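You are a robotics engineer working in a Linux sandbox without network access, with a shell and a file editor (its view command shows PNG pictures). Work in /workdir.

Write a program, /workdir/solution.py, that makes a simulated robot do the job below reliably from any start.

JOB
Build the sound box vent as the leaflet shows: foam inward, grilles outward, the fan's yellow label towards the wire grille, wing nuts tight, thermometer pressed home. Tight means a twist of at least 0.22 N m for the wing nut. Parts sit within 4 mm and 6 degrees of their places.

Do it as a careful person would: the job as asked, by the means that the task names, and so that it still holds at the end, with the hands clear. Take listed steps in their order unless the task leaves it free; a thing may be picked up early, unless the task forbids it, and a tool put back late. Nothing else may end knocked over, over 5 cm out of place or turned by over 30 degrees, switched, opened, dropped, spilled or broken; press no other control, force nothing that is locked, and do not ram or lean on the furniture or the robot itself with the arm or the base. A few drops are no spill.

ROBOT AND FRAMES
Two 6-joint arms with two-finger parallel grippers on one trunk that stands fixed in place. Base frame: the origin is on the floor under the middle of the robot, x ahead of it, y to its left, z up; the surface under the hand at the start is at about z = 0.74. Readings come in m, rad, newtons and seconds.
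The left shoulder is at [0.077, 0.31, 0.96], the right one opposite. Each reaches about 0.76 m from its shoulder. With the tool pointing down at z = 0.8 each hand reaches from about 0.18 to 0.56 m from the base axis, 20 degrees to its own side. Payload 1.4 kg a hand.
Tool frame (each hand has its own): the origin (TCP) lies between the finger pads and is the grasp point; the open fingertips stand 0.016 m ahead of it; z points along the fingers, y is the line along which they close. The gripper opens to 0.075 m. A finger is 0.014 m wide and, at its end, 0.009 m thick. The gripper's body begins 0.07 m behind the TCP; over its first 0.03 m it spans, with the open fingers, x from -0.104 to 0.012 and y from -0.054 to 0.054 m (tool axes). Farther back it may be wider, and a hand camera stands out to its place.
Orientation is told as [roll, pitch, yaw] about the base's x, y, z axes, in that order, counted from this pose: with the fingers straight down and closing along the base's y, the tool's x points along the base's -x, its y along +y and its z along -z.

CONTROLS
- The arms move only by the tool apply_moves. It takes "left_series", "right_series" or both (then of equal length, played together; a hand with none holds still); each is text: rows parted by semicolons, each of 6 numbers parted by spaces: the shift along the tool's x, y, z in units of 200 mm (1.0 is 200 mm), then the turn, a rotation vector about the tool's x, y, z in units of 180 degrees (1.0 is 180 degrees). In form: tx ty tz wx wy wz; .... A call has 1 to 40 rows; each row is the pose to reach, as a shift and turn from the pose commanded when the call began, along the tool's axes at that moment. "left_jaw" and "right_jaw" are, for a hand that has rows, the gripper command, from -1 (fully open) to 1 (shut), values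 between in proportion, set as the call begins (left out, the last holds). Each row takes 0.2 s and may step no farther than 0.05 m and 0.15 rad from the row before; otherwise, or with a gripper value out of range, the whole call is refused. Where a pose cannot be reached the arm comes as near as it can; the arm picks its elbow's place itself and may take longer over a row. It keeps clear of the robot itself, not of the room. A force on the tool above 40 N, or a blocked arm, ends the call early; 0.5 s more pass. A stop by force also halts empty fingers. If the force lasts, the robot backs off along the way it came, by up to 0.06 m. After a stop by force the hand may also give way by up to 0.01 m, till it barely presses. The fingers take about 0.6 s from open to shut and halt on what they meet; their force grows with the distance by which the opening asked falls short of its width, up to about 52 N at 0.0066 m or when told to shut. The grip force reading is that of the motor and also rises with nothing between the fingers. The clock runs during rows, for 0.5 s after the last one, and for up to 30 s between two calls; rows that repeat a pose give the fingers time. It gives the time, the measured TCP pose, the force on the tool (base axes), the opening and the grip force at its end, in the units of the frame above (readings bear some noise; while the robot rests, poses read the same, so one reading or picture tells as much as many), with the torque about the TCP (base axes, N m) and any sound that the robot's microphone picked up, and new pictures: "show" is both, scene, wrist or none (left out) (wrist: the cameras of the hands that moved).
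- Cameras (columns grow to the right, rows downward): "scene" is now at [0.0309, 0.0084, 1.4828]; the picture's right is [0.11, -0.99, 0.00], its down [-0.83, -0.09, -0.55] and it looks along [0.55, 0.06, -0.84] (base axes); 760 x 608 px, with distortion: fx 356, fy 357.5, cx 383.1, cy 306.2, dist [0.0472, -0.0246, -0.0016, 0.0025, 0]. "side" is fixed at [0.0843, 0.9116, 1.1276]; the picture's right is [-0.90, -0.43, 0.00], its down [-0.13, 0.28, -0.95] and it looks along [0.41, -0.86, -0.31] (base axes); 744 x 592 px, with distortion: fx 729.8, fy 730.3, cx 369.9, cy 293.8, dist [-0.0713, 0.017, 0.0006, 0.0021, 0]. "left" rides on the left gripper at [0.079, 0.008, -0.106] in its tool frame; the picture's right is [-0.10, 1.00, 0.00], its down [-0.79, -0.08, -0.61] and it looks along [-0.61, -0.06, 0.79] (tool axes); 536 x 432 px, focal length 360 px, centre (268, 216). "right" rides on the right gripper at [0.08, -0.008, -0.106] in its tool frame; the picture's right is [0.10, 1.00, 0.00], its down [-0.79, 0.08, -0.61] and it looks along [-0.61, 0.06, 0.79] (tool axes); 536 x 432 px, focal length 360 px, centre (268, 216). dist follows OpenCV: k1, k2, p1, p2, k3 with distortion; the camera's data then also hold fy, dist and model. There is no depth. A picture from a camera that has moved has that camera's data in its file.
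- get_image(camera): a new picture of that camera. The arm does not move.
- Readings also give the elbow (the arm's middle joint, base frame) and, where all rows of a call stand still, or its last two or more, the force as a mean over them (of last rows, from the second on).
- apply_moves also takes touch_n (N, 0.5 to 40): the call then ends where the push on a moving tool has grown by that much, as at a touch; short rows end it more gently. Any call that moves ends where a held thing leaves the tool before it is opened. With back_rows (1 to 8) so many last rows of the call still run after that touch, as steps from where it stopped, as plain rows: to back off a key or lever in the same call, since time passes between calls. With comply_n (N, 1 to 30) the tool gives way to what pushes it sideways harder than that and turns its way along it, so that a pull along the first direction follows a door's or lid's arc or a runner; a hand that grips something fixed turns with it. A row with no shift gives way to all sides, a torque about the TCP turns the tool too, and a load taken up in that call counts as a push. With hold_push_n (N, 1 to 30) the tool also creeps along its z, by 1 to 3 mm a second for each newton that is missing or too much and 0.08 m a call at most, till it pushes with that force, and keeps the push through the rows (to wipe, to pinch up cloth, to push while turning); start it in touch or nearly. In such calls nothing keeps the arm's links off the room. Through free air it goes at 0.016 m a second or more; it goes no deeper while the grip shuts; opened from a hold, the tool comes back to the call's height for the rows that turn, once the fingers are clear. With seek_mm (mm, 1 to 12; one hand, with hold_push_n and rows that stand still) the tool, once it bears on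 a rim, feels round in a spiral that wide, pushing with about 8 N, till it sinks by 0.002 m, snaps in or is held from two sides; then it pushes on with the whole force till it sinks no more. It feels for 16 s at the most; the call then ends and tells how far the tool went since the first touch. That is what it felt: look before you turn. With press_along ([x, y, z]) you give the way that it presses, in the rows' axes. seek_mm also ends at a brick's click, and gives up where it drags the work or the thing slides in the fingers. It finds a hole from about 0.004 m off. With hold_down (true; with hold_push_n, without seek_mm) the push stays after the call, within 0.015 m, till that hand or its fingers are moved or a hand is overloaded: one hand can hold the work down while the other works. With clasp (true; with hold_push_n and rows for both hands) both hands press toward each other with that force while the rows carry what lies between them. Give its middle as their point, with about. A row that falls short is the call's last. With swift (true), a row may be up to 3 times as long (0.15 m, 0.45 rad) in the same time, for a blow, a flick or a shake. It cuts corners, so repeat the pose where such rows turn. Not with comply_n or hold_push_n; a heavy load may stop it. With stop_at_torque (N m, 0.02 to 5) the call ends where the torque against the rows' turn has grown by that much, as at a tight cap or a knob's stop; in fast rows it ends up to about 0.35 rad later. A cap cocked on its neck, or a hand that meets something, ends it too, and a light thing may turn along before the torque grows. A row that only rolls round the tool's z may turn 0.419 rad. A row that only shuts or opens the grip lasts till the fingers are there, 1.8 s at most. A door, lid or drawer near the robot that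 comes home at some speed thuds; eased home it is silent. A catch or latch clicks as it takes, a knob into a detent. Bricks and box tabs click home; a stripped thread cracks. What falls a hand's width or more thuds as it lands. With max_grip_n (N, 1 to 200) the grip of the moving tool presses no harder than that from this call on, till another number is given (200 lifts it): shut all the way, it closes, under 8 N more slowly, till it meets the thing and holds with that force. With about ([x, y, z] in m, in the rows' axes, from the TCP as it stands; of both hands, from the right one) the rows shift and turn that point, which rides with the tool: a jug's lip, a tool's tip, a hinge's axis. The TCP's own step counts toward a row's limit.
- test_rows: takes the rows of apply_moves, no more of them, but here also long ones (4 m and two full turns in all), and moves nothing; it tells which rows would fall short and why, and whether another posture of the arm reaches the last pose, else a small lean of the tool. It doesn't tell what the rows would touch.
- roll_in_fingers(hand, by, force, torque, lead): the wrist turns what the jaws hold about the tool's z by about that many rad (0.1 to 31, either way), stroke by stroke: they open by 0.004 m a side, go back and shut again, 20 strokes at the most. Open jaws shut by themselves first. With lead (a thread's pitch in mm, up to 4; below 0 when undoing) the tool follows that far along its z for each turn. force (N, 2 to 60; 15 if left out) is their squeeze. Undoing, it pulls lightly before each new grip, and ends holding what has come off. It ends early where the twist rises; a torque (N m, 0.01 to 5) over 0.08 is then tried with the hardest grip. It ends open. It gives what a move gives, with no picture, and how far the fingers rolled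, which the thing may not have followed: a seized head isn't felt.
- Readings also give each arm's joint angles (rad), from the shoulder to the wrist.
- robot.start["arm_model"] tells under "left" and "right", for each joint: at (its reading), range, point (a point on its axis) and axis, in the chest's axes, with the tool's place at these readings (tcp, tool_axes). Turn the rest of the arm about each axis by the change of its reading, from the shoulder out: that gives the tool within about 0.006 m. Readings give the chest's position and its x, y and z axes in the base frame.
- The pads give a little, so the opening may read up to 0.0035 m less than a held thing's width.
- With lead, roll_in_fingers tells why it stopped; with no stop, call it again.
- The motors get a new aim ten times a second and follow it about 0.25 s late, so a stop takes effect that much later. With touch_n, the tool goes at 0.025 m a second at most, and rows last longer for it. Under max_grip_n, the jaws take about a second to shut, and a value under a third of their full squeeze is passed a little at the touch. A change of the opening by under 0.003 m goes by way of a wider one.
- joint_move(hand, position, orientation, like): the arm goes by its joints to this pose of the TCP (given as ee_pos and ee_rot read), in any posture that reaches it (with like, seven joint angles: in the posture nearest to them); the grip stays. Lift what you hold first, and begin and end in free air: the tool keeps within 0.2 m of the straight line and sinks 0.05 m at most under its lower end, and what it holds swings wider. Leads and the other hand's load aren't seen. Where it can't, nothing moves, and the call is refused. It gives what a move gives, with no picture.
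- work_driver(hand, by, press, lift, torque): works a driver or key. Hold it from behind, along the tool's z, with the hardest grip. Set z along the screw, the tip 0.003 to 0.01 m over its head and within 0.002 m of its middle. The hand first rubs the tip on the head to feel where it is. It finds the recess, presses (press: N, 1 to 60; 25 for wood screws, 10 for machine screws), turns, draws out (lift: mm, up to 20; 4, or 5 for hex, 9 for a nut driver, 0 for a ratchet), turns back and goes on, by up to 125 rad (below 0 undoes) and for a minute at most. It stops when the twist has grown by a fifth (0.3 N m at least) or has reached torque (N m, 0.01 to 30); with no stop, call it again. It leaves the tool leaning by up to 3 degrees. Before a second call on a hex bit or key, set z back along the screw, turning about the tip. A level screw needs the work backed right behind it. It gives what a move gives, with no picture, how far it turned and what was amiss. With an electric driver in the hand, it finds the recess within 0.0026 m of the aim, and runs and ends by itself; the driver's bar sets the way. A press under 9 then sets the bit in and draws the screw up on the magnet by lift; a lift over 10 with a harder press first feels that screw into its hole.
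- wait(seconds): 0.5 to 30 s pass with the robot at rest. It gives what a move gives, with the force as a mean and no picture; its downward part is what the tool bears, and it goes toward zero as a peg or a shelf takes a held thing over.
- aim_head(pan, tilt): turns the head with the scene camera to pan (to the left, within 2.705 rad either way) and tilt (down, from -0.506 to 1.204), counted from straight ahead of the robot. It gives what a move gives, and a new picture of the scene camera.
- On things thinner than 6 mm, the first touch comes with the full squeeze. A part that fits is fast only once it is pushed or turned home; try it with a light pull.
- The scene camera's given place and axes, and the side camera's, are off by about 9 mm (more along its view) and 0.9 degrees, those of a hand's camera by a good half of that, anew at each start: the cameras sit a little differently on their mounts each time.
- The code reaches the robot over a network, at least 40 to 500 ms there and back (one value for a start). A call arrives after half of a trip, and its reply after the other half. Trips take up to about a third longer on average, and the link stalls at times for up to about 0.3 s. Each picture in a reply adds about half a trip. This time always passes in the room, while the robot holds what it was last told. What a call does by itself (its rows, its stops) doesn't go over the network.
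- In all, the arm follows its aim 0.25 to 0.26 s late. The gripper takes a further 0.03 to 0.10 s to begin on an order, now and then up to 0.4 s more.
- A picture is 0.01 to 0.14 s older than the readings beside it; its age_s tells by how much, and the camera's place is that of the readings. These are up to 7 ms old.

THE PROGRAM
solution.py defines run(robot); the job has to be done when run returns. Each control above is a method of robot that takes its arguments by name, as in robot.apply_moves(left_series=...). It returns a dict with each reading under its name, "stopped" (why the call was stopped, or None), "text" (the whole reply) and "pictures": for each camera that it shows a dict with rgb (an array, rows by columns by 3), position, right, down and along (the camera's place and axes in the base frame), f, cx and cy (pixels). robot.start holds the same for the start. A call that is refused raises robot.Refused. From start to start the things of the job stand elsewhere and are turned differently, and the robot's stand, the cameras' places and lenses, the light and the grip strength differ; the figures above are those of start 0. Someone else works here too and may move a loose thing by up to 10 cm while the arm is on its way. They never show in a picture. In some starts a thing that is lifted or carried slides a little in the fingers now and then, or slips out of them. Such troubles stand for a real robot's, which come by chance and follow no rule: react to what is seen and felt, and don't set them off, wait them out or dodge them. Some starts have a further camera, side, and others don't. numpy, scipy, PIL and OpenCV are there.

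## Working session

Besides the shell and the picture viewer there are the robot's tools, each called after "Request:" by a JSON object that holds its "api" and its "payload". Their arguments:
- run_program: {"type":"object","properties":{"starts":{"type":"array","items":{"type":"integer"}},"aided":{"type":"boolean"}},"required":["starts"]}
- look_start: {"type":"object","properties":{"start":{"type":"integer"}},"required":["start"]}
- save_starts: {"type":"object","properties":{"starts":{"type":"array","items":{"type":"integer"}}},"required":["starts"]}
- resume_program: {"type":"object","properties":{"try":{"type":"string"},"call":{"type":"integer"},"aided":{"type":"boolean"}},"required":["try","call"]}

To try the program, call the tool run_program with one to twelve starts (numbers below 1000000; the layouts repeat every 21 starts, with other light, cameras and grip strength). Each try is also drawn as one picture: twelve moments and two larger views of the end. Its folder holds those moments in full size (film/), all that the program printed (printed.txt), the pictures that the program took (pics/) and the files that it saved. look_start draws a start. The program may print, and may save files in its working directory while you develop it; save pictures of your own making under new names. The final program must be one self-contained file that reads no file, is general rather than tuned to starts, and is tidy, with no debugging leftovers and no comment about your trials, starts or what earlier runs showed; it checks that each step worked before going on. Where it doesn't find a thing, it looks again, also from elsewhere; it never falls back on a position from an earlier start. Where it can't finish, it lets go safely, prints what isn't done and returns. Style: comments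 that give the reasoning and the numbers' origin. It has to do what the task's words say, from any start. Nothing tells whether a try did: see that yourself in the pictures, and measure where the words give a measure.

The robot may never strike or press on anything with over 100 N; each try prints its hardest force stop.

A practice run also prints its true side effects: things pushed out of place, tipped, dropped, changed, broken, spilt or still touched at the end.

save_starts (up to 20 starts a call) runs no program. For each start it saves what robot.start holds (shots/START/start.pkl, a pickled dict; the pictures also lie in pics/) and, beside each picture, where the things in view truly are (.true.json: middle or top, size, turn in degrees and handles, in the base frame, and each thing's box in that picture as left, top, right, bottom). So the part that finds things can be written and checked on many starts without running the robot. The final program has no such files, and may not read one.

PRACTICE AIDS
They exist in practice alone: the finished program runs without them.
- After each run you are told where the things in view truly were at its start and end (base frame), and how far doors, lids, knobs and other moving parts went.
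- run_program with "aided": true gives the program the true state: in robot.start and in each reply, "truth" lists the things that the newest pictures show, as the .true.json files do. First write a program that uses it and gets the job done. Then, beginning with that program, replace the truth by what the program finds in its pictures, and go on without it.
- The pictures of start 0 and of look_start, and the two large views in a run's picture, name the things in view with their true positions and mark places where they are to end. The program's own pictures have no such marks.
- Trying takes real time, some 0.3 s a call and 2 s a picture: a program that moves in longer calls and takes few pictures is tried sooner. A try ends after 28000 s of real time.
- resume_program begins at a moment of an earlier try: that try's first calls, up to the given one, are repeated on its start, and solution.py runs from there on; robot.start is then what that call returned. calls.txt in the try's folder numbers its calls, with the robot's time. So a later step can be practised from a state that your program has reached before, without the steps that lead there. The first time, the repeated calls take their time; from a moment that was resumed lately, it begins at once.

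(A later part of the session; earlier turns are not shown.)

View /workdir/tmp/a.png

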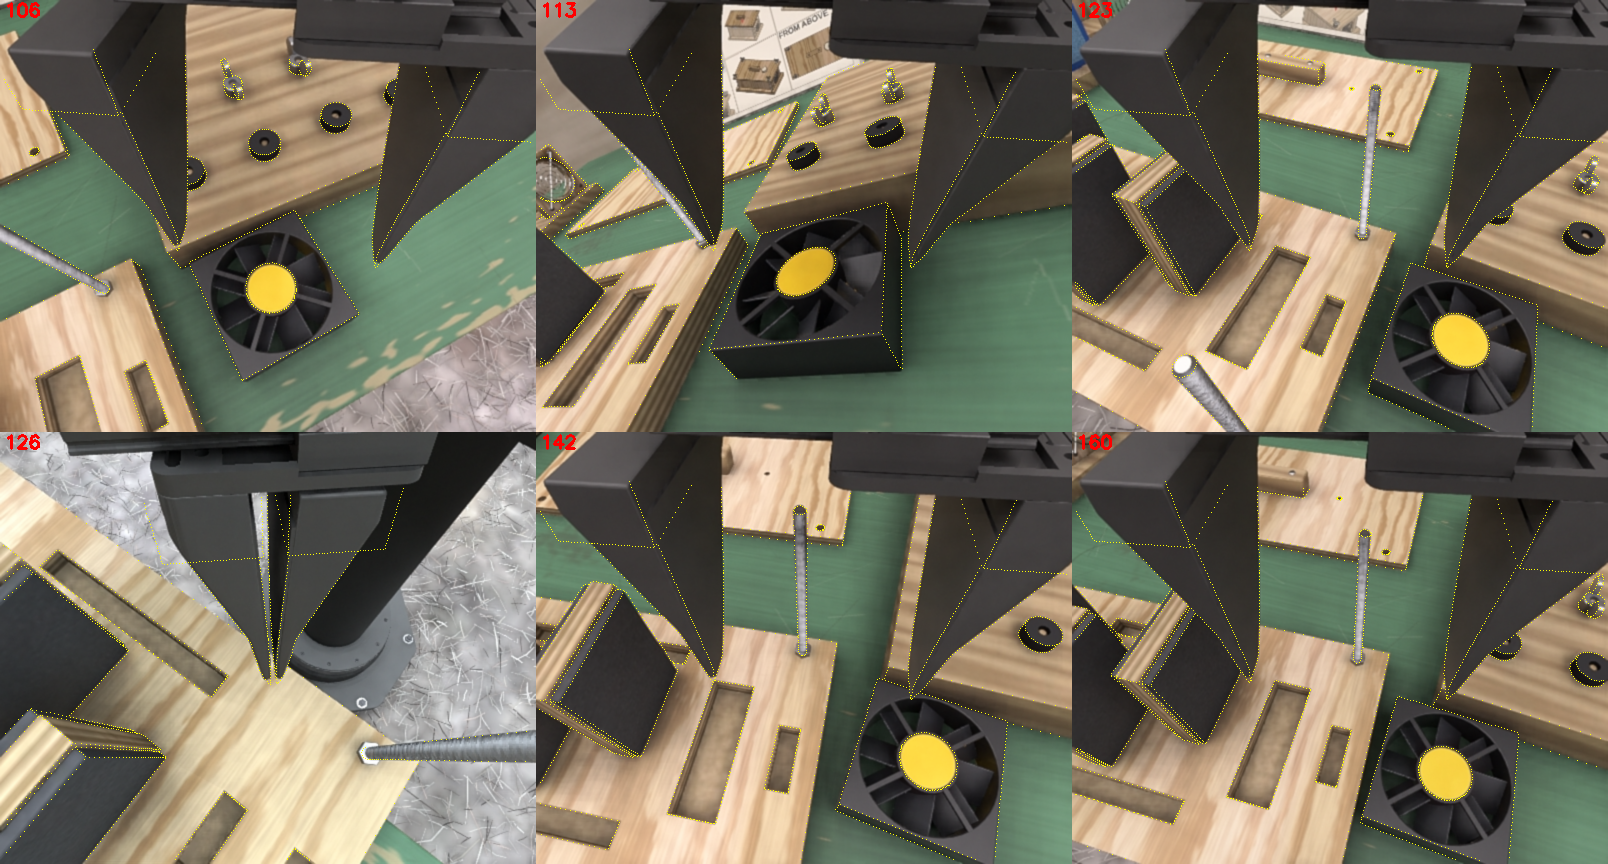

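```bash
cd /workdir; awk '/^== step 10/,/^== step 11/' runs/033_start239/out.txt | grep -vE "glance|@|inspect|aim" | cut -c1-200 | head -40; echo ------; awk '/^== step 4/,/^== step 5/' runs/020_start45/out.txt | grep -vE "glance|@|inspect|aim" | cut -c1-200 | head -30; echo -----;  awk '/^== step 4/,/^== step 5/' runs/021_start85/out.txt | grep -vE "glance|@|inspect|aim" | cut -c1-200 | grep -A12 "left the tool" | head -30; echo ----; awk '/^== step 5/,/^== step 6/' runs/016_start34/out.txt | grep -vE "glance|@|inspect|aim" | cut -c1-200 | head -20
```

```text
== step 10 (0) call 281 cpu 144.29 t 672.50
  plan wall ((left [-60.0 2.2 73.0] [0.1 0.0 -1.0] floor343,-24,-90)) 3.11 2 0
   confirm wall 1 0.79 11783.17 0.95 [0.1 0.3 -0.0] [-0.1 -0.0 0.2]
   width 0.016 0.0164 grip off [-0.8 -0.7 -0.8] [-0.0 -0.0 -0.1]
   lifted 16.93 [0.4 0.1 -3.5]
   !! 295 stopped stopped in row 7 (left hand): the held thing left the tool; the commanded pose is now the measured one
  TROUBLE stopped in row 7 (left hand): the held thing left the tool; the commanded pose is now the measured one 295
   find wall False 1.61 (0.72 3297.31 21947.80) (2.11 -0.15 0.23 -0.34 -0.09 -1.42) 725 [550.4 310.3 797.5] [-0.0 0.0 1.0] -4.08
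  plan wall ((left [-48.0 2.2 73.0] [0.3 0.0 -1.0] floor343,-24,-90)) 4.47 2 0
   confirm wall 1 0.12 15678.09 0.34 [-1.4 -2.6 -0.0] [0.0 0.1 1.0]
   confirm wall 4 0.65 24825.11 0.94 [8.2 -12.2 0.2] [0.4 2.0 5.7]
   confirm wall 1 0.79 12708.60 0.90 [0.9 2.0 0.3] [-0.1 0.1 -0.2]
   width 0.0161 0.0164 grip off [-0.3 0.5 1.4] [-0.1 -0.4 0.1]
   confirm wall 1 0.75 30418.67 0.94 [-2.9 0.2 1.5] [0.3 2.3 0.3]
   confirm wall 1 0.79 30451.08 0.95 [-0.1 0.0 0.3] [0.0 0.1 0.0]
   down 5.06 [-3.1 1.5 7.5] [3.2 2.4 0.1] [-0.5 0.3 0.5]
   down 8.06 [10.2 4.4 8.3] [0.8 0.2 0.8] [-3.1 3.8 5.6]
   down 13.68 [9.5 3.7 11.8] [0.9 -1.8 -0.1] [0.7 -2.0 4.9]
   confirm wall 1 0.78 30403.34 0.94 [0.4 -0.0 0.2] [-0.0 -0.2 -0.0]
   down 5.33 [-2.3 0.7 7.5] [3.5 2.1 0.1] [-0.2 -0.4 0.4]
   down 6.59 [8.5 1.9 7.0] [0.3 0.4 0.5] [-3.1 2.7 3.4]
   down 11.62 [8.1 2.0 10.2] [1.0 -1.4 -0.1] [1.9 -1.3 2.6]
   down 4.79 [-0.8 -0.0 6.7] [2.8 1.8 -0.1] [0.7 0.8 1.5]
   down 0.73 [13.2 1.7 0.3] [0.1 -0.4 0.7] [-2.8 3.2 -0.5]
   down 2.89 [11.8 2.4 1.3] [0.7 -1.6 0.3] [1.2 -5.1 -1.0]
   confirm wall 1 0.82 12662.55 0.89 [0.2 -0.1 -0.3] [0.0 -0.0 -0.1]
   lies [0.2 -0.1 -0.3] [0.0 -0.0 -0.1]
== step 11 (1) call 343 cpu 160.67 t 805.80
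------
== step 4 (1) call 50 cpu 73.09 t 151.60
  plan wall ((left [0.0 2.2 75.0] [0.1 0.0 -1.0] 2) (left [48.0 2.2 75.0] [0.1 0.0 -1.0] 1)) 5.53 4 0
   confirm wall 1 0.61 17435.63 0.83 [0.1 0.9 0.0] [0.3 0.1 -0.0]
   width 0.0162 0.0164 grip off [-2.2 -0.1 -0.6] [-0.1 -0.4 0.1]
   !! 60 stopped stopped in row 8 (left hand): the held thing left the tool; the commanded pose is now the measured one
  TROUBLE stopped in row 8 (left hand): the held thing left the tool; the commanded pose is now the measured one 60
   loosened after 0.45 0.44
   find wall False 2.24 (0.52 38127.30 18387.49) (2.54 1.40 1.75 1.46) 10661 [472.3 504.9 787.4] [-0.0 0.0 1.0] 0.24
   truth wall [478.0 481.0 797.0] 0 10 belief off [-5.7 23.9 -9.6]
  plan wall ((left [12.0 2.2 75.0] [0.0 0.0 -1.0] 1)) 3.52 2 0
   confirm wall 1 0.26 14347.62 0.42 [0.2 -3.2 0.0] [0.0 0.0 -0.4]
   confirm wall 4 0.57 14809.11 0.71 [9.2 -11.7 0.3] [-0.1 -0.2 -0.3]
  TROUBLE out of reach 66
   find rack False 1.45 (0.38 20741.57 15492.11) (1.95 0.51 -0.44 0.61) 2545 [483.1 391.1 749.0] [-0.0 -0.0 1.0] 0.02874
   find tray False 1.22 (0.33 14024.72 10411.61) (1.72 1.25 1.06 0.99 1.26 1.49 1.20) 7777 [401.2 -202.4 758.9] [0.0 -0.0 1.0] -0.16
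   find floor False 1.36 (0.33 19233.86 13389.98) (1.86 1.05 0.74 0.65 0.92) 7057 [389.0 102.3 806.4] [0.0 0.0 1.0] -89.68
   find lid False 1.53 (0.42 8711.95 6918.65) (2.03 1.78 0.91 1.11 1.99) 6769 [594.2 103.1 754.1] [-0.0 -0.0 1.0] -89.79
   loosened after 0.46 0.46
   find wall False 1.41 (0.27 52651.93 28261.87) (1.71 1.15 0.97 0.74) 14309 [478.1 503.6 788.0] [0.0 0.0 1.0] 0.83
   loosened after 0.50 0.50
   find wall False 1.60 (0.31 56803.18 28550.46) (2.10 0.79 1.31 0.76) 14837 [478.5 503.5 787.9] [0.0 -0.0 1.0] 1.33
   truth wall [478.0 481.0 797.0] 0 10 belief off [0.5 22.5 -9.1]
  plan wall ((left [0.0 2.2 75.0] [0.1 0.0 -1.0] 2) (left [60.0 2.2 75.0] [0.1 0.0 -1.0] 1)) 6.72 5 0
   confirm wall 1 0.20 12954.18 0.53 [0.6 -5.3 0.1] [0.1 -0.0 -3.4]
   confirm wall 4 0.58 13306.18 0.78 [8.2 -9.7 0.6] [-0.0 -0.1 -1.3]
   confirm wall 1 0.58 13650.25 0.78 [1.0 0.1 -0.1] [-0.1 0.5 -0.1]
   width 0.016 0.0164 grip off [0.3 0.0 1.1] [0.0 0.1 0.2]
   confirm wall 1 0.49 19566.39 0.78 [-1.1 -0.0 0.7] [0.2 0.8 0.4]
   confirm wall 4 0.60 20564.40 0.83 [0.3 -0.1 7.1] [-0.1 -0.3 0.4]
   down 11.52 [1.5 0.3 12.2] [0.3 -0.7 -0.0] [-3.4 -0.9 5.6]
-----
   !! 134 stopped stopped in row 9 (left hand): the held thing left the tool; the commanded pose is now the measured one
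  TROUBLE stopped in row 9 (left hand): the held thing left the tool; the commanded pose is now the measured one 134
   find rack False 3.04 (0.70 31559.89 14980.66) (3.54 1.48 1.09 1.26) 2017 [560.9 354.6 749.4] [0.0 0.0 1.0] -7.60
   find tray False 2.84 (0.63 19808.12 8964.81) (3.34 2.94 1.78 1.97 2.00 3.13 1.99) 12913 [489.8 -259.7 758.8] [0.0 0.0 1.0] 1.22
   find floor False 3.24 (0.80 20611.71 10443.47) (3.74 2.83 1.19 1.84 3.02) 8497 [368.0 47.0 806.3] [0.0 -0.0 1.0] -89.67
   find lid False 3.56 (0.82 13758.10 5848.27) (4.06 3.83 2.58 2.60 4.02) 11521 [639.0 42.6 754.1] [-0.0 -0.0 1.0] -90.95
   find baffle False 0.36 (0.30 1250.52 3377.90) (0.36 -0.90 -0.46 -0.11) 2983 [636.1 321.2 788.6] [1.0 -0.2 0.0] -4.60
   find baffle False 1.23 (0.52 294.31 549.33) (1.24 1.53 1.23 1.27 -0.31 0.39) 5256 [603.7 302.9 806.4] [0.0 -0.0 1.0] -20.15
   find baffle False 0.64 (0.33 4021.48 6587.28) (0.64 0.47 0.25 -0.54) 4805 [633.0 320.4 789.5] [1.0 -0.2 -0.0] -173.03
   find baffle False 0.48 (0.30 4079.77 7523.43) (0.98 0.23 0.75 -0.35) 4709 [633.4 320.5 789.3] [1.0 -0.2 -0.0] -163.93
   truth baffle [628.0 327.0 790.0] 90.00 90 belief off [5.4 -6.5 -0.7]
  plan baffle ((left [-19.0 0.0 45.0] [0.8 0.0 0.5] 110) (left [-19.0 0.0 75.0] [0.6 0.0 -0.8] 13) (left [19.0 0.0 75.0] [0.3 0.0 -1.0] 1)) 16.40 9 0
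   confirm baffle 1 0.53 15688.17 0.86 [1.2 0.4 0.9] [2.0 -0.8 0.3]
   confirm baffle 4 0.56 15715.67 0.86 [1.5 0.4 1.2] [1.9 -1.0 0.5]
----
== step 5 (baffle 0) call 69 cpu 43.76
   find baffle False 1.86 (0.35 20137.94 9826.83) (2.16 2.12 2.16 2.13 2.13) 5760 [371.3 435.4 788.0] [-0.0 -0.0 1.0] -8.91
   truth baffle [373.0 434.0 788.0] -8.00 0 belief off [-1.7 1.4 -0.0]
  plan baffle ((left [0.0 0.0 75.0] [0.0 0.0 -1.0] 1)) 2.49 2
   confirm baffle 1 0.70 8557.25 0.85 [-1.8 0.4 0.4] [-0.1 -0.1 0.9]
   width 0.02 0.021 grip off [-0.7 0.6 -1.1] [0.1 -0.2 -0.0]
   !! 79 stopped stopped in row 12 (left hand): the held thing left the tool; the commanded pose is now the measured one
  TROUBLE stopped in row 12 (left hand): the held thing left the tool; the commanded pose is now the measured one 79
   find baffle True 0 (0 0 0) (0.50 0.50 0.30 -0.26 -0.71) 964 [338.8 229.3 797.2] [-0.0 0.0 1.0] -0.03867
   loosened after 0.47
   find baffle True 0 (0 0 0) (0.50 0.50 -2.84 -2.33 -2.64) 676 [338.8 229.3 797.2] [-0.0 0.0 1.0] -0.039
   find baffle True 0.15 (0.31 -21.91 657.06) (0.35 0.31 0.47 0.50 0.31) 2814 [386.7 -111.1 796.5] [0.0 0.0 1.0] -173.50
   find baffle True 0.22 (0.32 31.03 12583.69) (0.25 0.48 0.54 0.58 0.05) 1218 [387.5 -110.9 796.5] [0.0 0.0 1.0] -173.45
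   find baffle True 0.75 (0.48 -237.55 11298.10) (0.57 0.75 1.01 1.10 -0.44) 1746 [388.1 -110.7 796.6] [0.0 0.0 1.0] 6.61
   find baffle True 0.09455 (0.24 82.70 527.00) (0.52 0.33 0.51 0.42 -0.09) 2622 [354.4 -64.4 796.5] [0.0 0.0 1.0] -173.40
   find baffle False 0.51 (0 140.20 64.36) (0.30 0.81 -0.03 0.32 -0.14) 1554 [443.3 -2.3 788.0] [0.0 0.0 1.0] -116.81
  TROUBLE the baffle cannot be found 94
   find baffle True 0.35 (0.36 -1461.90 18329.67) (0 -0.05 0.15 0.70 0.62) 1266 [388.7 -110.7 796.6] [0.0 0.0 1.0] 6.67
   find baffle True 0.54 (0.43 -710.44 12785.74) (0.26 0.49 0.89 0.79 0.06) 930 [388.6 -110.8 796.5] [0.0 0.0 1.0] 6.67
   find baffle True 0.21 (0.31 21.72 651.92) (0.45 0.39 0.56 0.34 -0.31) 2478 [388.6 -110.8 796.5] [0.0 0.0 1.0] -173.33
```

```bash
cd /workdir; cat dev/k3.py
```

```text
# ---------------------------------------------------------------------------------------------
# Keeping clear: boxes against boxes.

def boxes(placed):
    """The poses and half sizes of all boxes of these (poses, shape) pairs."""
    return (np.concatenate([T[..., None, :, :] @ shape.frames for T, shape in placed], -3),
            np.vstack([shape.halves for _, shape in placed]))


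def clearance(movers, obstacles, cap=0.04):
    """For each of a row of poses of the moving boxes, their distance from the obstacles, up to `cap`
    (by separating axes, so never overstated; below zero where they overlap)."""
    (frames, half), (back, size) = movers, (inv(obstacles[0]), obstacles[1])
    local = frames[..., :3, 3] @ back[:, :3, :3].reshape(-1, 3).T + back[:, :3, 3].ravel()
    beyond = np.maximum(np.abs(local) - size.ravel(), 0) ** 2
    reach = (np.linalg.norm(half, axis=1)[:, None] + cap) ** 2
    row, mover, other = np.nonzero(beyond[..., 0::3] + beyond[..., 1::3] + beyond[..., 2::3] < reach)
    D = back[other] @ frames[row, mover]
    R = D[:, :3, :3]
    own, fixed = np.swapaxes(R, 1, 2), np.broadcast_to(np.eye(3), R.shape)
    axes = unit(np.concatenate([fixed, own, np.cross(fixed[:, :, None], own[:, None]).reshape(-1, 9, 3)], 1) + 1e-9)
    apart = np.abs(axes @ D[:, :3, 3:]) - np.abs(axes) @ size[other][..., None] - np.abs(axes @ R) @ half[mover][..., None]
    result = np.full(len(frames), cap)
    np.minimum.at(result, row, apart.max((1, 2), initial=-1))
    return result


# ---------------------------------------------------------------------------------------------
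# The arms: where they truly are, and how to bring them to a pose in spite of friction.

OPENING = 0.075
# A finger's cross-sections as the hand's camera shows them: height, front, back, inner and outer face (mm).
FINGER = [(15.6, 8.3, -4.2, 0, 0.6), (9.3, 6.1, -11.1, 0, 4.1), (-9.6, 6.6, -27.2, 0.6, 6.7),
          (-49.9, 6.8, -61, 3.1, 23.2)]


def finger_shape(side):
    rings = [np.array([[f, side * i, z], [b, side * i, z], [f, side * o, z], [b, side * (i + o) / 2, z]])
             for z, f, b, i, o in FINGER]
    return Shape(*[(DARK, np.vstack(pair)) for pair in zip(rings, rings[1:])],
                 box(OTHER, (-88, 10), (2 * side, 27 * side), (-69, -48)))


def finger_bulk(side):
    """The same outline in steps, and at least as thick as the description has the finger's end."""
    return Shape(*[box(OTHER, (back, 8), (0, side * thick), z) for z, back, thick in (
        ((13, 16), -5, 8), ((8, 13), -11, 8), ((1, 8), -18, 8), ((-10, 1), -27, 8), ((-23, -10), -38, 12), ((-36, -23), -50, 18),
        ((-49, -36), -61, 23), ((-69, -49), -88, 27))])


FINGER_BULK = [finger_bulk(1), finger_bulk(-1)]
HAND_SHAPE = Shape(box(OTHER, (-104, 12), 112, (-100, -66)), rod(OTHER, 66, (-200, -100), (-44, 0), sides=8))
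LINK_SHAPES = [None, Shape(box(OTHER, 70, 70, (40, 220)), box(OTHER, 110, 110, (220, 300))), Shape(box(OTHER, (-40, 280), 84, (-45, 55))),
               Shape(box(OTHER, (-40, 100), 72, (-110, 30))), None, None]
CAMERA_SHAPE = Shape(box(OTHER, 34, 34, (-32, -2)), box(OTHER, 14, (0, 75), (-70, -20)))
# What each joint's reading may be off by, and how far it rests short of its command (degrees).
JOINT_ERROR = np.array([0.9, 0.8, 0.8, 3.0, 2.0, 4.0]) * DEG
FRICTION = np.array([0.33, 1.25, 0.85, 0.65, 0.65, 0.75]) * DEG
# The joints' stiffness (N m/rad) and the lid's weight (N), from how far the joints give under it: 20 mm in all, at a long reach.
STIFFNESS, LID_WEIGHT = np.array([80, 80, 80, 10, 10, 10]), 3.1
PLAY, JITTER = spread(3.5, 3, 0.6, 0.7), spread(0.6, 0.5, 0.12, 0.16)
HAND_MOUNT = np.array([3 * MM, 3 * MM, 6.5 * MM, 0.3 * DEG, 0.3 * DEG, 0.3 * DEG])
# With the elbow straighter than this, the robot sets its joints some degrees off, and the tool up to 40 mm.
STRETCHED = 30 * DEG
# About how far the hand and its load travel for a radian of each joint (m).
LEVER = np.array([0.45, 0.45, 0.35, 0.28, 0.22, 0.14])


class Trouble(Exception):
    """A step did not work; whoever catches this looks again and tries anew."""


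def camera_pose(data):
    u, _, v = np.linalg.svd(np.stack([data["right"], data["down"], data["along"]], 1))
    return pose(data["position"], u @ v)


def read_pose(reply, hand):
    return pose(reply[hand + "_ee_pos"], Rotation.from_euler("xyz", reply[hand + "_ee_rot"]).as_matrix() @ DOWN)


class Arm:
    def __init__(self, rig, name):
        self.rig, self.name, self.links, world = rig, name, [], rig.world
        self.root = Node(world, "link", rig.base, None, spread(2.5, 1.5, 0, 0))
        # The readings are true to about 2 mm for a tool that points down in the middle of its range. So each joint's
        # error comes with a shift of the whole arm that cancels it there; a level tool may lie 25 mm short.
        links = chain(name, ik(name, tool_pose([0.42, 0.31 * SIDE[name], 0.9]))[0])
        for axis, error, shape, T in zip(JOINT_AXES, JOINT_ERROR, LINK_SHAPES, links):
            self.links.append(link := Node(world, "link", (self.links or [self.root])[-1], shape=shape))
            effect = np.zeros(len(world.cov))
            effect[link.slots[3 + axis]], effect[self.root.slots[:3]] = 1, np.cross(T[:3, axis], T[:3, 3] - links[-1][:3, 3])
            world.cov += error ** 2 * np.outer(effect, effect)
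        self.hand = Node(world, "hand", self.links[-1], None, PLAY, HAND_SHAPE)
        self.fingers = [Node(world, "finger", self.hand, None, np.eye(6)[1] * 0.2 * MM, finger_shape(s)) for s in (1, -1)]
        self.camera = Node(world, "camera", self.hand, None, HAND_MOUNT, CAMERA_SHAPE)
        self.grasp = Node(world, "grasp", self.hand)
        start = rig.robot.start
        self.camera.read = inv(read_pose(start, name)) @ camera_pose(start["pictures"][name])
        self.q = ik(name, read_pose(start, name))[0]
        self.command = self.q.copy()
        self.lag, self.borne = np.array([-FRICTION, FRICTION]), np.zeros(6)
        self.held, self.jaw, self.adrift = None, OPENING, False
        self.update(start)

    def update(self, reply):
        q = ik(self.name, read_pose(reply, self.name))[0]
        moved = np.abs(q - self.q).max()
        self.hand.fade(math.exp(-moved / (50 * DEG)), PLAY)
        self.hand.loosen(JITTER * min(moved / (0.3 * DEG), 1))
        self.q, self.width = q, reply[self.name + "_grip_width"]
        self.force = np.array(reply[self.name + "_wrist_force"])
        for node, T in zip(self.links + [self.hand], arm_links(self.name, q)):
            node.read = T
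        for node, side in zip(self.fingers, (1, -1)):
            node.read = pose([0, side * self.width / 2, 0])

    @property
    def pose(self):
        return self.hand.pose

    @property
    def offsets(self):
        return np.array([rotvec(link.T[:3, :3])[axis] for link, axis in zip(self.links, JOINT_AXES)])

    def chain(self, q):
        """Where the links, and at last the tool, truly are at these joint readings."""
        *links, tool = (self.root.pose @ T for T in chain(self.name, q + self.offsets))
        return *links, tool @ self.hand.T

    @property
    def laden(self):
        """Whether the hand holds the lid; all other parts are light enough to pass for friction."""
        return bool(self.held) and self.held.name == "lid"

    def bearing(self, q):
        """How far each joint's command must run ahead to bear the load."""
        if not self.laden:
            return np.zeros(6)
        links = self.chain(q)
        load = (links[-1] @ inv(self.pose) @ self.held.pose)[:3, 3]
        weight = LID_WEIGHT * (load[2] > TABLE_Z + 0.004)
        return weight / STIFFNESS * [link[:3, axis] @ np.cross(load - link[:3, 3], [0, 0, 1]) for link, axis in zip(links, JOINT_AXES)]

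    def solve(self, T):
        """The joint readings at which the tool truly has the poses T, and the room left to the joints' ends."""
        return ik(self.name, inv(self.root.pose) @ T @ inv(self.hand.T), self.offsets)

    def parts(self, T, opening):
        """The hand's parts, as (poses, shape) pairs, with the tool at the poses T."""
        fingers = [(T @ flat_pose(0, side * opening / 2, 0, 0), shape) for side, shape in zip((1, -1), FINGER_BULK)]
        return [(T, HAND_SHAPE), (T @ self.camera.read, CAMERA_SHAPE), *fingers]

    def boxes(self, q, opening=None):
        """The boxes of the arm at a row of joint readings: as it is now, or empty with this opening."""
        *links, T = self.chain(q)
        placed = [(link, shape) for link, shape in zip(links, LINK_SHAPES) if shape]
        if opening is None:
            opening = max(self.width, self.jaw)
            if self.held:
                placed.append((T @ inv(self.pose) @ self.held.pose, self.held.shape))
        return boxes(placed + self.parts(T, opening))

    def route(self, goal, obstacles):
        """A joint path to the goal: straight up, along the straight joint line raised over whatever
        is in its way, and straight down. On a table higher is safer, so no search is needed."""
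        margin = 0.04 if self.laden else 0.025
        line = np.linspace(self.q, goal, 3 + int(np.linalg.norm((goal - self.q) * LEVER) / 0.03))
        tools, layers, stuck = self.chain(line)[-1], [line], False
        for height in np.arange(1, 19) * 0.015:
            q, room = self.solve(up(height) @ tools)
            # Where the tool cannot rise as it is turned, the shoulder alone lifts it on.
            stuck = stuck | (room < 0.005)
            layers.append(np.where(stuck[:, None], layers[-1] - np.eye(6)[1] * 0.015 / LEVER[1], q))
        layers = np.array(layers)
        room = clearance(self.boxes(layers.reshape(-1, 6)), obstacles, margin).reshape(len(layers), -1)
        # The other hand may be overhead; then the way must stay lower.
        for top in (19, 12, 7, 3, 1):
            least = np.minimum.accumulate(room[top - 1::-1])[::-1]
            need = (least >= least[-1] - 0.001).argmax(0)
            if least[-1].min() > 0.006 and all(room[:need[k] + 1, k].min() > min(room[0, k] - 0.005, 0.003) for k in (0, -1)):
                break
        else:
            raise Trouble("no free way")
        n = np.arange(len(line))
        level = np.max([np.interp(n, [i, j], need[[i, j]], 0, 0) for i, j in itertools.combinations(n, 2)], 0)
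        across = [[np.interp(level[k], range(len(layers)), joint) for joint in layers[:, k].T] for k in n]
        # The arm follows 0.25 s late, so it rests at the two corners not to cut them.
        return list(np.vstack([layers[need[0]:0:-2, 0][::-1], across[0 if need[0] else 1:], layers[need[-1]:0:-2, -1], line[-1:]]))

    def send(self, commands, jaw=None, **options):
        """Play joint commands as rows, split where a row would step too far."""
        path, limits = [self.command], np.array([0.04, 0.14]) * (3 if options.get("swift") else 1)
        for q in commands:
            for count in itertools.count(1):
                part = np.linspace(path[-1], q, count + 1)
                poses = fk(self.name, part)
                if (np.linalg.norm(gap(poses[:-1], poses[1:]).reshape(-1, 2, 3), axis=2) <= limits).all():
                    break
            path += list(part[1:])
        if jaw is not None:
            self.jaw = jaw
            options[self.name + "_jaw"] = float(np.clip(1 - 2 * jaw / OPENING, -1, 1))
        for first in range(1, len(path), 40):
            part = np.array(path[first:first + 40])
            rows = gap(fk(self.name, self.command), fk(self.name, part)) / np.repeat([0.2, math.pi], 3)
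            options[self.name + "_series"] = "; ".join(" ".join("%.6f" % v for v in row) for row in rows)
            reply = self.rig.call("apply_moves", **options)
            self.command = part[-1]
            if reply["stopped"]:
                # A stop sets the command of both arms to about where they stand.
                for arm in self.rig.arms.values():
                    arm.command, arm.borne, arm.adrift = arm.q.copy(), np.zeros(6), True
                break
            if "out of reach" in reply["text"]:
                self.resync()
        return reply

    def follow(self, path, touching=False, **options):
        """Move the joints' readings along a path: each command runs ahead of its joint by the friction in the
        way it goes. In free air, that friction is learnt from where the joints come to rest. A tool that is
        `touching` stays behind its path, so each joint's way is then reckoned from where it stands."""
        commands, last, ahead, way = [], self.q, self.command - self.q - self.borne, np.full(6, -1)
        free = options.pop("learn", not touching)
        learn = free and min(self.q[2], path[-1][2]) > STRETCHED
        for q in path:
            since = self.q if touching else last
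            moves = np.abs(q - since) > 0.04 * DEG
            way, last = np.where(moves, q > since, way), np.where(moves, q, since)
            ahead, self.borne = np.where(moves, self.lag[way, range(6)], ahead), self.bearing(last)
            commands.append(np.clip(last + ahead + self.borne, Q_LOW + 0.002, Q_HIGH - 0.002))
        reply = self.send(commands, **options)
        if reply["stopped"] and (free or "left the tool" in reply["stopped"]):
            raise Trouble(reply["stopped"])
        for j in np.flatnonzero((way >= 0) & learn):
            short = self.command[j] - self.q[j] - self.borne[j]
            self.lag[way[j], j] += 0.4 * np.clip(short - self.lag[way[j], j], -0.6 * DEG, 0.6 * DEG)
        return reply

    def glide(self, *poses, step=0.012, **options):
        """Move the tool through these poses along straight lines."""
        path = [self.pose]
        for T in poses:
            way = gap(path[-1], T)
            count = 2 + int(max(np.linalg.norm(way[:3]) / step, np.linalg.norm(way[3:]) / 0.1))
            path += list(path[-1] @ nudge(np.linspace(0, 1, count + 1)[1:, None] * way))
        q, room = self.solve(np.array(path[1:]))
        if room.min() < -0.03:
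            raise Trouble("out of reach")
        return self.follow(list(q), **options)

    def lift(self, height, **options):
        """Raise the tool by that much, or as far as it can go."""
        q, room = self.solve(up(np.linspace(0, height, 3 + int(height / 0.012))[1:]) @ self.pose)
        if room[0] > -0.01:
            self.follow(list(q[np.minimum.accumulate(room) > -0.01]), **options)

    def home_in(self, T, within, point=(0, 0, 0), tries=5):
        """Glide to T, and go on correcting until a point that rides with the tool is that near its place."""
        for _ in range(tries):
            miss = gap(self.pose, T)
            if max(np.linalg.norm(miss[:3] + np.cross(miss[3:], point)), 0.06 * np.linalg.norm(miss[3:])) < within:
                break
            self.glide(T)

    def resync(self):
        """Make the command known again, after a stop or where the robot could not reach it."""
        T = fk(self.name, self.q)
        self.command, self.borne, self.adrift = self.q.copy(), np.zeros(6), False
        with contextlib.suppress(self.rig.robot.Refused):
            self.rig.call("joint_move", hand=self.name, position=T[:3, 3].tolist(),
                          orientation=Rotation.from_matrix(T[:3, :3] @ DOWN).as_euler("xyz").tolist())

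    def relax(self):
        """Stop pressing: command each joint into the middle of its friction."""
        self.borne = np.zeros(6)
        self.send([self.q + self.lag.mean(0)])

    def set_jaw(self, opening, **options):
        return self.send([self.command] * 2, jaw=opening, **options)


class Rig:
    """The robot and the belief about it and the room."""

    def __init__(self, robot):
        self.robot, self.world = robot, World()
        self.head = Node(self.world, "camera", None, None, 1.8 * HAND_MOUNT)
        # The things are placed as the head first sees them, so its error shows as a shift of both arms.
        self.base = Node(self.world, "link", None, None, spread(10, 0.5, 0.1, 0.8))
        self.arms = {name: Arm(self, name) for name in SIDE}

    def call(self, control, **arguments):
        reply = getattr(self.robot, control)(**arguments)
        if "left_ee_pos" in reply:
            for arm in self.arms.values():
                arm.update(reply)
        return reply

    def picture(self, camera):
        data = self.call("get_image", camera=camera)["pictures"][camera]
        if camera in self.arms:
            return Picture(data, self.arms[camera].camera)
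        self.head.read = camera_pose(data)
        return Picture(data, self.head)
```

```bash
cd /workdir; cp -r dev tmp/dev_ctx13; sed -n '/^def likeness/,$p' dev/k1.py
```

```text
def likeness(picture, shape, poses, maps, thin=1):
    """For each pose: how much better the picture is explained with the shape there (summed over its
    pixels), how many pixels of it should show, and the share of them that suit their material."""
    points, normals, material, area = (v[::thin] for v in shape.spots)
    points, normals = points.astype(np.float32), normals.astype(np.float32)
    result = []
    for first in range(0, len(poses), 2000):
        T = (inv(picture.camera.pose) @ poses[first:first + 2000]).astype(np.float32)
        X = carry(T, points)
        facing = -(carry(inv(T), np.zeros(3)) @ -normals.T + (points * normals).sum(1))
        which, spot = np.nonzero((facing > 0) & (X[..., 2] > 0.03))
        X, facing = X[which, spot], facing[which, spot]
        pixel = picture.pixels(X)
        x, y = np.clip(np.rint(pixel), 0, picture.size - 1).astype(int).T
        size = thin * area[spot] * facing * picture.f[0] ** 2 / X[:, 2] ** 3
        size *= picture.inside(pixel, 0) & (X[:, 2] < maps[0, y, x] + 0.006)
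        suit = picture.suits[y, x, material[spot]]
        gain = np.where(np.isin(material[spot], (OTHER, HOLE)), 0, np.log(0.1 + suit) - maps[1, y, x])
        result.append([np.bincount(which, v * size, len(T)) for v in (gain, 1, suit)])
    gain, size, suited = np.hstack(result)
    return gain, size, suited / np.maximum(size, 1)


def edginess(picture, shape, poses, maps, reach):
    """For each pose: how well the picture shows edges within reach (pixels) of the shape's own."""
    points, ways, one, two = shape.seams
    T = inv(picture.camera.pose) @ poses
    a, b = (carry(inv(T), np.zeros(3)) @ normals.T > (points * normals).sum(1) for normals in (one, two))
    which, spot = np.nonzero((a != b) | (a & ((one * two).sum(1) < 0.6)))
    X = carry(T, points)[which, spot]
    pixel = picture.pixels(X)
    along = picture.pixels(X + 1e-3 * (T[which, :3, :3] @ ways[spot, :, None])[..., 0]) - pixel
    x, y = np.clip(np.rint(pixel), 0, picture.size - 1).astype(int).T
    length = np.linalg.norm(along, axis=1) * picture.inside(pixel, 0) * (X[:, 2] < maps[0, y, x] + 0.006)
    found = picture.edges(reach)[np.rint(np.arctan2(along[:, 0], -along[:, 1]) * 6 / math.pi).astype(int) % 6, y, x]
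    return np.bincount(which, found * length, len(T)) / (np.bincount(which, length, len(T)) + 1)


def distinct(shape, poses, rank, count):
    """The numbers of the best poses that differ from each other."""
    marks, rank, chosen = carry(poses, shape.centre + 0.6 * shape.radius * np.eye(3)), rank.copy(), []
    while len(chosen) < count and np.isfinite(rank.max()):
        chosen.append(k := rank.argmax())
        # A pose's neighbours lose some rank, so that other places get their turn too.
        rank -= 0.1 * abs(rank[k]) * (np.linalg.norm((marks - marks[k]).mean(1), axis=1) < shape.radius)
        rank[np.linalg.norm(marks - marks[k], axis=2).max(1) < 0.25 * shape.radius + 0.003] = -np.inf
    return chosen


def hunt(world, picture, thing, poses, sigma, keep=3, prior=lambda T: np.zeros(len(T)), twins=()):
    """Find a thing among many guessed poses: rank them by colour, then by edges too; improve the best by
    trial; match the best of those exactly, and last the poses that look nearly the same (twins: groups of
    turns in its own axes). The belief is updated with the best match, whose merit is returned."""
    shape, maps = thing.shape, backdrop(world, picture, thing, poses)
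    gain, size, _ = likeness(picture, shape, poses, maps, 4)
    fullest = max(size[gain.argmax()], 30)
    blur = sigma[0] * picture.f[0] / np.linalg.norm(poses[gain.argmax(), :3, 3] - picture.camera.pose[:3, 3])
    poses = poses[np.argsort(-gain - prior(poses) * fullest)[:5000]]

    def worth(T, scale):
        gain, size, _ = likeness(picture, shape, T, maps, 2)
        return gain + 4 * size * edginess(picture, shape, T, maps, int(np.clip(scale * blur, 1, 9)) | 1)

    poses = poses[distinct(shape, poses, worth(poses, 1) + prior(poses) * fullest, 8 * keep)]
    for scale in (1, 0.7, 0.4, 0.25):
        steps = world.random.normal(size=(len(poses), 30, 6)) * sigma * np.linspace(0, scale, 30)[:, None]
        middles = pose(carry(poses, shape.centre))[:, None]
        near = middles @ nudge(steps.reshape(-1, 6)).reshape(-1, 30, 4, 4) @ inv(middles) @ poses[:, None]
        rank = worth(near.reshape(-1, 4, 4), scale).reshape(-1, 30)
        poses = near[range(len(poses)), rank.argmax(1)]
    start, results = world.save(), []

    def match(T):
        thing.put(None, T, 0.7 * sigma, level=True)
        share = fit(world, picture, [thing], tries=12)
        colour, seen, _ = likeness(picture, shape, thing.pose[None], maps)
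        merit = (colour[0] + 4 * (share - 0.25) * seen[0]) / (seen[0] + 0.3 * fullest)
        results.append((merit + prior(thing.pose[None])[0], merit, thing.pose, world.save(), (share, colour[0], seen[0])))
        world.restore(start)

    for k in distinct(shape, poses, rank.max(1) + prior(poses) * fullest, keep):
        match(poses[k])
    for turns in twins:
        for T in max(results, key=lambda result: result[0])[2] @ turns:
            match(T)
    best = max(results, key=lambda result: result[0])
    world.restore(best[3])
    thing.share = best[4][0]
    world.note = best[4], [round(r[0], 2) for r in results]  # DEV
    return best[1]
```

```bash
cd /workdir; sed -n '87,121p;174,213p;400,437p' runs/034_start248/out.txt | grep -vE "  @" | cut -c1-190
```

```text
== step 6 (fan 0) call 79 cpu 85.97 t 229.70
   glance right 0.62 0.74 [3.3 0.1 -1.7] [0.3 0.1 0.1]
   find fan False 3.62 (0.92 27354.77 14574.36) (4.12 3.26 1.31 1.24 3.26) 6337 [476.9 -406.6 816.4] [0.0 0.0 1.0] -38.20
  plan fan ((right [0.0 0.0 55.8] [0.1 0.0 -1.0] table445,-400,80) (right [0.0 0.0 55.8] [-0.3 -0.0 -1.0] floor361,-114,177)) 7.58 3 0
   glance right 0.62 0.95 [-0.0 -0.7 -0.1] [-0.1 0.1 0.6]
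   confirm fan 1 0.79 14912.98 0.84 [0.9 -0.8 0.0] [-0.0 -0.1 -0.1]
   width 0.0244 0.02492 grip off [-0.2 0.8 0.0] [0.0 -0.2 0.0]
   glance right 0.47 0.71 [1.2 -1.0 0.6] [0.5 0.1 -0.2]
   confirm fan 1 0.69 23501.72 0.93 [0.1 -0.0 0.6] [-0.1 -0.0 -0.2]
   down -1.32 [0.8 -0.6 -1.3] [-0.2 0.1 -0.0] [0.8 0.5 3.7]
   down -1.22 [-1.4 -0.5 -1.2] [-0.2 0.1 -0.2] [0.2 0.8 6.6]
   glance right 0.52 0.74 [-1.7 2.7 -0.2] [-0.7 0.1 -0.3]
   confirm fan 1 0.92 14545.21 0.89 [1.7 1.6 -0.1] [-0.1 0.0 0.1]
   lies [0.6 0.9 -0.1] [-0.1 0.0 0.1]
  plan fan ((right [0.0 0.0 55.8] [-0.3 -0.0 -1.0] floor361,-114,177)) 3.51 2 0
   glance right 0.57 0.77 [2.4 0.6 -0.7] [-0.7 0.5 -0.1]
   confirm fan 1 0.83 13738.93 0.87 [-1.0 0.2 -0.0] [-0.0 0.1 -0.3]
   width 0.0242 0.02492 grip off [-0.4 2.0 -0.1] [-0.3 0.1 0.3]
   glance right 0.43 0.71 [-3.5 -1.2 2.0] [0.1 -0.5 0.1]
   confirm fan 1 0.71 23760.96 0.94 [0.0 0.0 0.2] [0.0 0.0 0.1]
   aim [0.0 -0.1 0.7] [-0.0 -0.1 0.2]
   down 10.33 [-2.0 -0.6 12.6] [-0.2 3.2 0.1] [0.3 -0.6 5.0]
   down -0.59 [-4.9 -1.0 2.2] [0.7 4.0 -0.3] [2.0 1.3 0.4]
   down -2.03 [-3.9 -0.8 0.4] [-0.4 3.5 -0.4] [-0.3 -0.9 5.5]
   down -1.36 [-4.9 -0.7 -0.6] [-0.1 1.1 -0.4] [-3.0 -1.4 0.1]
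   glance right 0.44 0.73 [4.6 -1.0 -0.8] [0.6 1.0 -0.4]
   confirm fan 1 0.89 12991.06 0.95 [-0.7 0.1 -1.1] [0.1 -0.2 0.2]
   lies [-0.7 0.1 -1.1] [0.1 -0.2 0.2]
== step 9 (grille 0) call 179 cpu 122.00 t 453.50
  plan grille ((left [0.0 1.5 73.0] [-0.4 -0.0 -0.9] floor363,-152,178)) 3.53 2 0
   glance left 0.50 0.91 [-1.8 -1.6 -2.4] [0.5 -0.4 0.2]
   confirm grille 1 0.59 8239.03 0.99 [0.5 -0.9 -0.2] [-0.1 -0.1 -0.1]
   width 0.0139 0.01502 grip off [0.8 0.4 0.7] [-0.1 0.3 0.0]
   lifted 17.62 [0.0 -0.9 -2.7]
   loosened after 0.03865 0.04122
   glance left 0.39 0.03865 [0.0 0.0 0.0] [0.0 0.0 0.0]
   confirm grille 1 0.60 13535.37 0.99 [-0.9 0.1 0.4] [0.0 0.2 0.2]
  TROUBLE the place does not show 189
   find rack False 3.14 (0.69 36011.88 15557.09) (3.64 1.33 0.69 0.43) 241 [459.2 300.5 748.9] [0.0 0.0 1.0] -0.68
   find tray False 3.33 (0.80 23480.95 10630.22) (3.83 3.05 2.20 2.15 2.22 3.05 2.16) 13009 [401.9 -371.0 758.3] [-0.0 0.0 1.0] -7.80
   find floor False 2.89 (0.68 25430.97 12067.42) (3.39 2.60 0.78 0.64 2.60) 10657 [368.1 -11.7 806.1] [-0.0 0.0 1.0] -92.27
   find lid False 3.48 (0.80 14134.52 6122.89) (3.98 3.93 2.35 1.85 3.92) 11185 [583.5 -12.7 753.8] [0.0 -0.0 1.0] -90.82
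  plan grille ((left [1.2 1.5 71.7] [-0.4 0.0 -0.9] floor363,-152,178)) 3.05 2 0
   loosened after 0.07525 0.62
   glance left 0.44 0.62 [-9.5 -10.0 -8.3] [2.7 -2.0 -0.5]
   confirm grille 1 0.59 15293.40 1.00 [-2.7 -0.7 -0.7] [-0.5 0.5 -0.1]
   aim [0.7 -0.3 9.1] [0.4 -0.2 -0.3]
   down 22.01 [-4.4 0.1 24.5] [-0.1 8.5 -1.0] [-1.7 -1.4 12.6]
   down 21.33 [-4.5 -0.1 23.8] [1.1 8.2 -0.2] [-3.0 5.1 7.4]
   down 19.79 [-3.5 1.0 20.7] [0.9 3.0 1.1] [-2.0 5.0 7.1]
   down 19.51 [-6.4 -0.3 20.1] [0.3 1.8 -0.7] [-3.7 5.2 7.4]
   loosened after 0.16 0.59
   glance left 0.35 0.59 [8.7 9.6 10.2] [-2.0 1.3 0.9]
   confirm grille 1 0.65 15245.55 0.99 [-0.0 -0.4 -0.2] [-0.3 -0.2 -0.1]
   aim [1.2 5.5 -3.5] [-1.0 0.1 0.3]
   aim [-2.1 1.0 -3.0] [-0.1 0.3 0.2]
   aim [-2.6 0.7 -3.8] [-0.1 0.4 0.2]
   down 2.92 [-3.2 -0.3 5.1] [-0.1 7.2 -0.0] [-1.1 -0.6 1.0]
   down 1.69 [-0.7 3.3 2.4] [0.6 2.4 0.9] [-1.8 4.9 1.0]
   down -0.76 [-3.4 1.5 -0.6] [0.5 0.7 0.1] [-0.7 2.3 -0.1]
   glance left 0.52 0.63 [4.7 4.2 3.7] [-1.1 0.6 0.5]
   confirm grille 1 0.73 6861.01 1.00 [-0.3 -0.6 -0.5] [-0.2 0.1 0.1]
   lies [-0.3 -0.6 -0.5] [-0.2 0.1 0.1]
== step 16 (3) call 404 cpu 215.66 t 1013.50
  plan buffer ((right [-2.9 -3.4 19.1] [0.3 0.3 -0.9] table420,25,-0) (left [-0.1 -0.0 18.1] [0.1 0.0 -1.0] floor447,122,-92)) 10.83 10 0
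   glance right 0.49 0.60 [-0.7 0.6 -2.2] [0.5 -0.1 -0.3]
   confirm buffer 1 0.97 2197.86 0.96 [0.1 0.4 0.1] [0.1 -0.1 -0.0]
   width 0.02 0.022 grip off [0.9 1.9 0.3] [-0.4 0.1 0.0]
   glance right 0.46 0.80 [0.2 -1.6 3.0] [0.2 -0.0 -0.1]
   confirm buffer 1 0.89 2354.24 0.97 [0.9 1.0 1.1] [0.2 -0.3 -0.0]
   down 0.72 [0.3 1.3 0.7] [0.3 -0.2 0.0] [-0.1 -0.1 4.0]
   glance right 0.45 0.80 [2.5 -0.1 -1.0] [-0.1 0.8 -0.0]
   confirm buffer 1 0.95 2238.78 0.95 [-2.0 -2.0 -0.2] [-0.0 0.0 0.0]
   lies [-1.3 -0.4 -0.2] [-0.0 0.0 0.0]
  plan buffer ((left [-0.1 -0.0 18.1] [0.1 0.0 -1.0] floor447,122,-92)) 4.64 2 0
   glance left 0.50 0.65 [-0.6 -2.9 1.0] [0.2 -0.2 0.1]
   confirm buffer 1 0.97 2300.09 0.96 [-0.2 -0.4 -0.0] [0.0 0.0 -0.0]
   width 0.0198 0.022 grip off [-1.0 -0.5 -0.9] [0.3 -0.2 -0.0]
   glance left 0.51 0.60 [-2.8 0.5 0.1] [-0.6 0.3 0.2]
   confirm buffer 1 0.87 2663.22 0.97 [2.0 0.4 1.2] [0.0 -0.1 0.0]
   aim [-0.1 -0.7 -1.9] [-0.0 -0.3 0.2]
   down 21.55 [0.3 0.1 21.6] [0.1 -0.2 -0.0] [-0.9 -0.8 5.5]
   down 21.16 [0.1 0.3 21.2] [0.4 -0.7 0.1] [-3.0 1.2 4.3]
   glance left 0.50 0.63 [1.8 -0.4 -0.2] [0.4 0.2 -0.3]
   confirm buffer 1 0.91 2657.44 0.97 [0.0 0.0 -0.0] [-0.1 0.2 0.0]
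   aim [0.4 1.6 0.4] [-0.0 0.2 -0.2]
   aim [1.6 -0.4 0.7] [-0.1 -0.3 -0.0]
   aim [-0.9 -0.2 -1.2] [0.2 0.0 -0.0]
   down 16.87 [0.5 1.0 16.9] [0.2 -0.1 -0.0] [0.6 0.3 1.1]
   down 4.44 [0.7 0.7 4.4] [-0.1 0.2 0.2] [0.1 0.5 0.6]
   down -0.57 [0.9 0.8 -0.6] [-0.1 0.2 0.2] [0.5 -0.4 4.5]
   glance left 0.50 0.65 [0.7 -0.8 2.2] [0.2 0.3 -0.0]
   confirm buffer 1 0.94 2071.31 0.94 [0.4 1.2 0.0] [-0.0 0.2 -0.0]
   lies [0.4 1.2 0.0] [-0.0 0.2 0.0]
```

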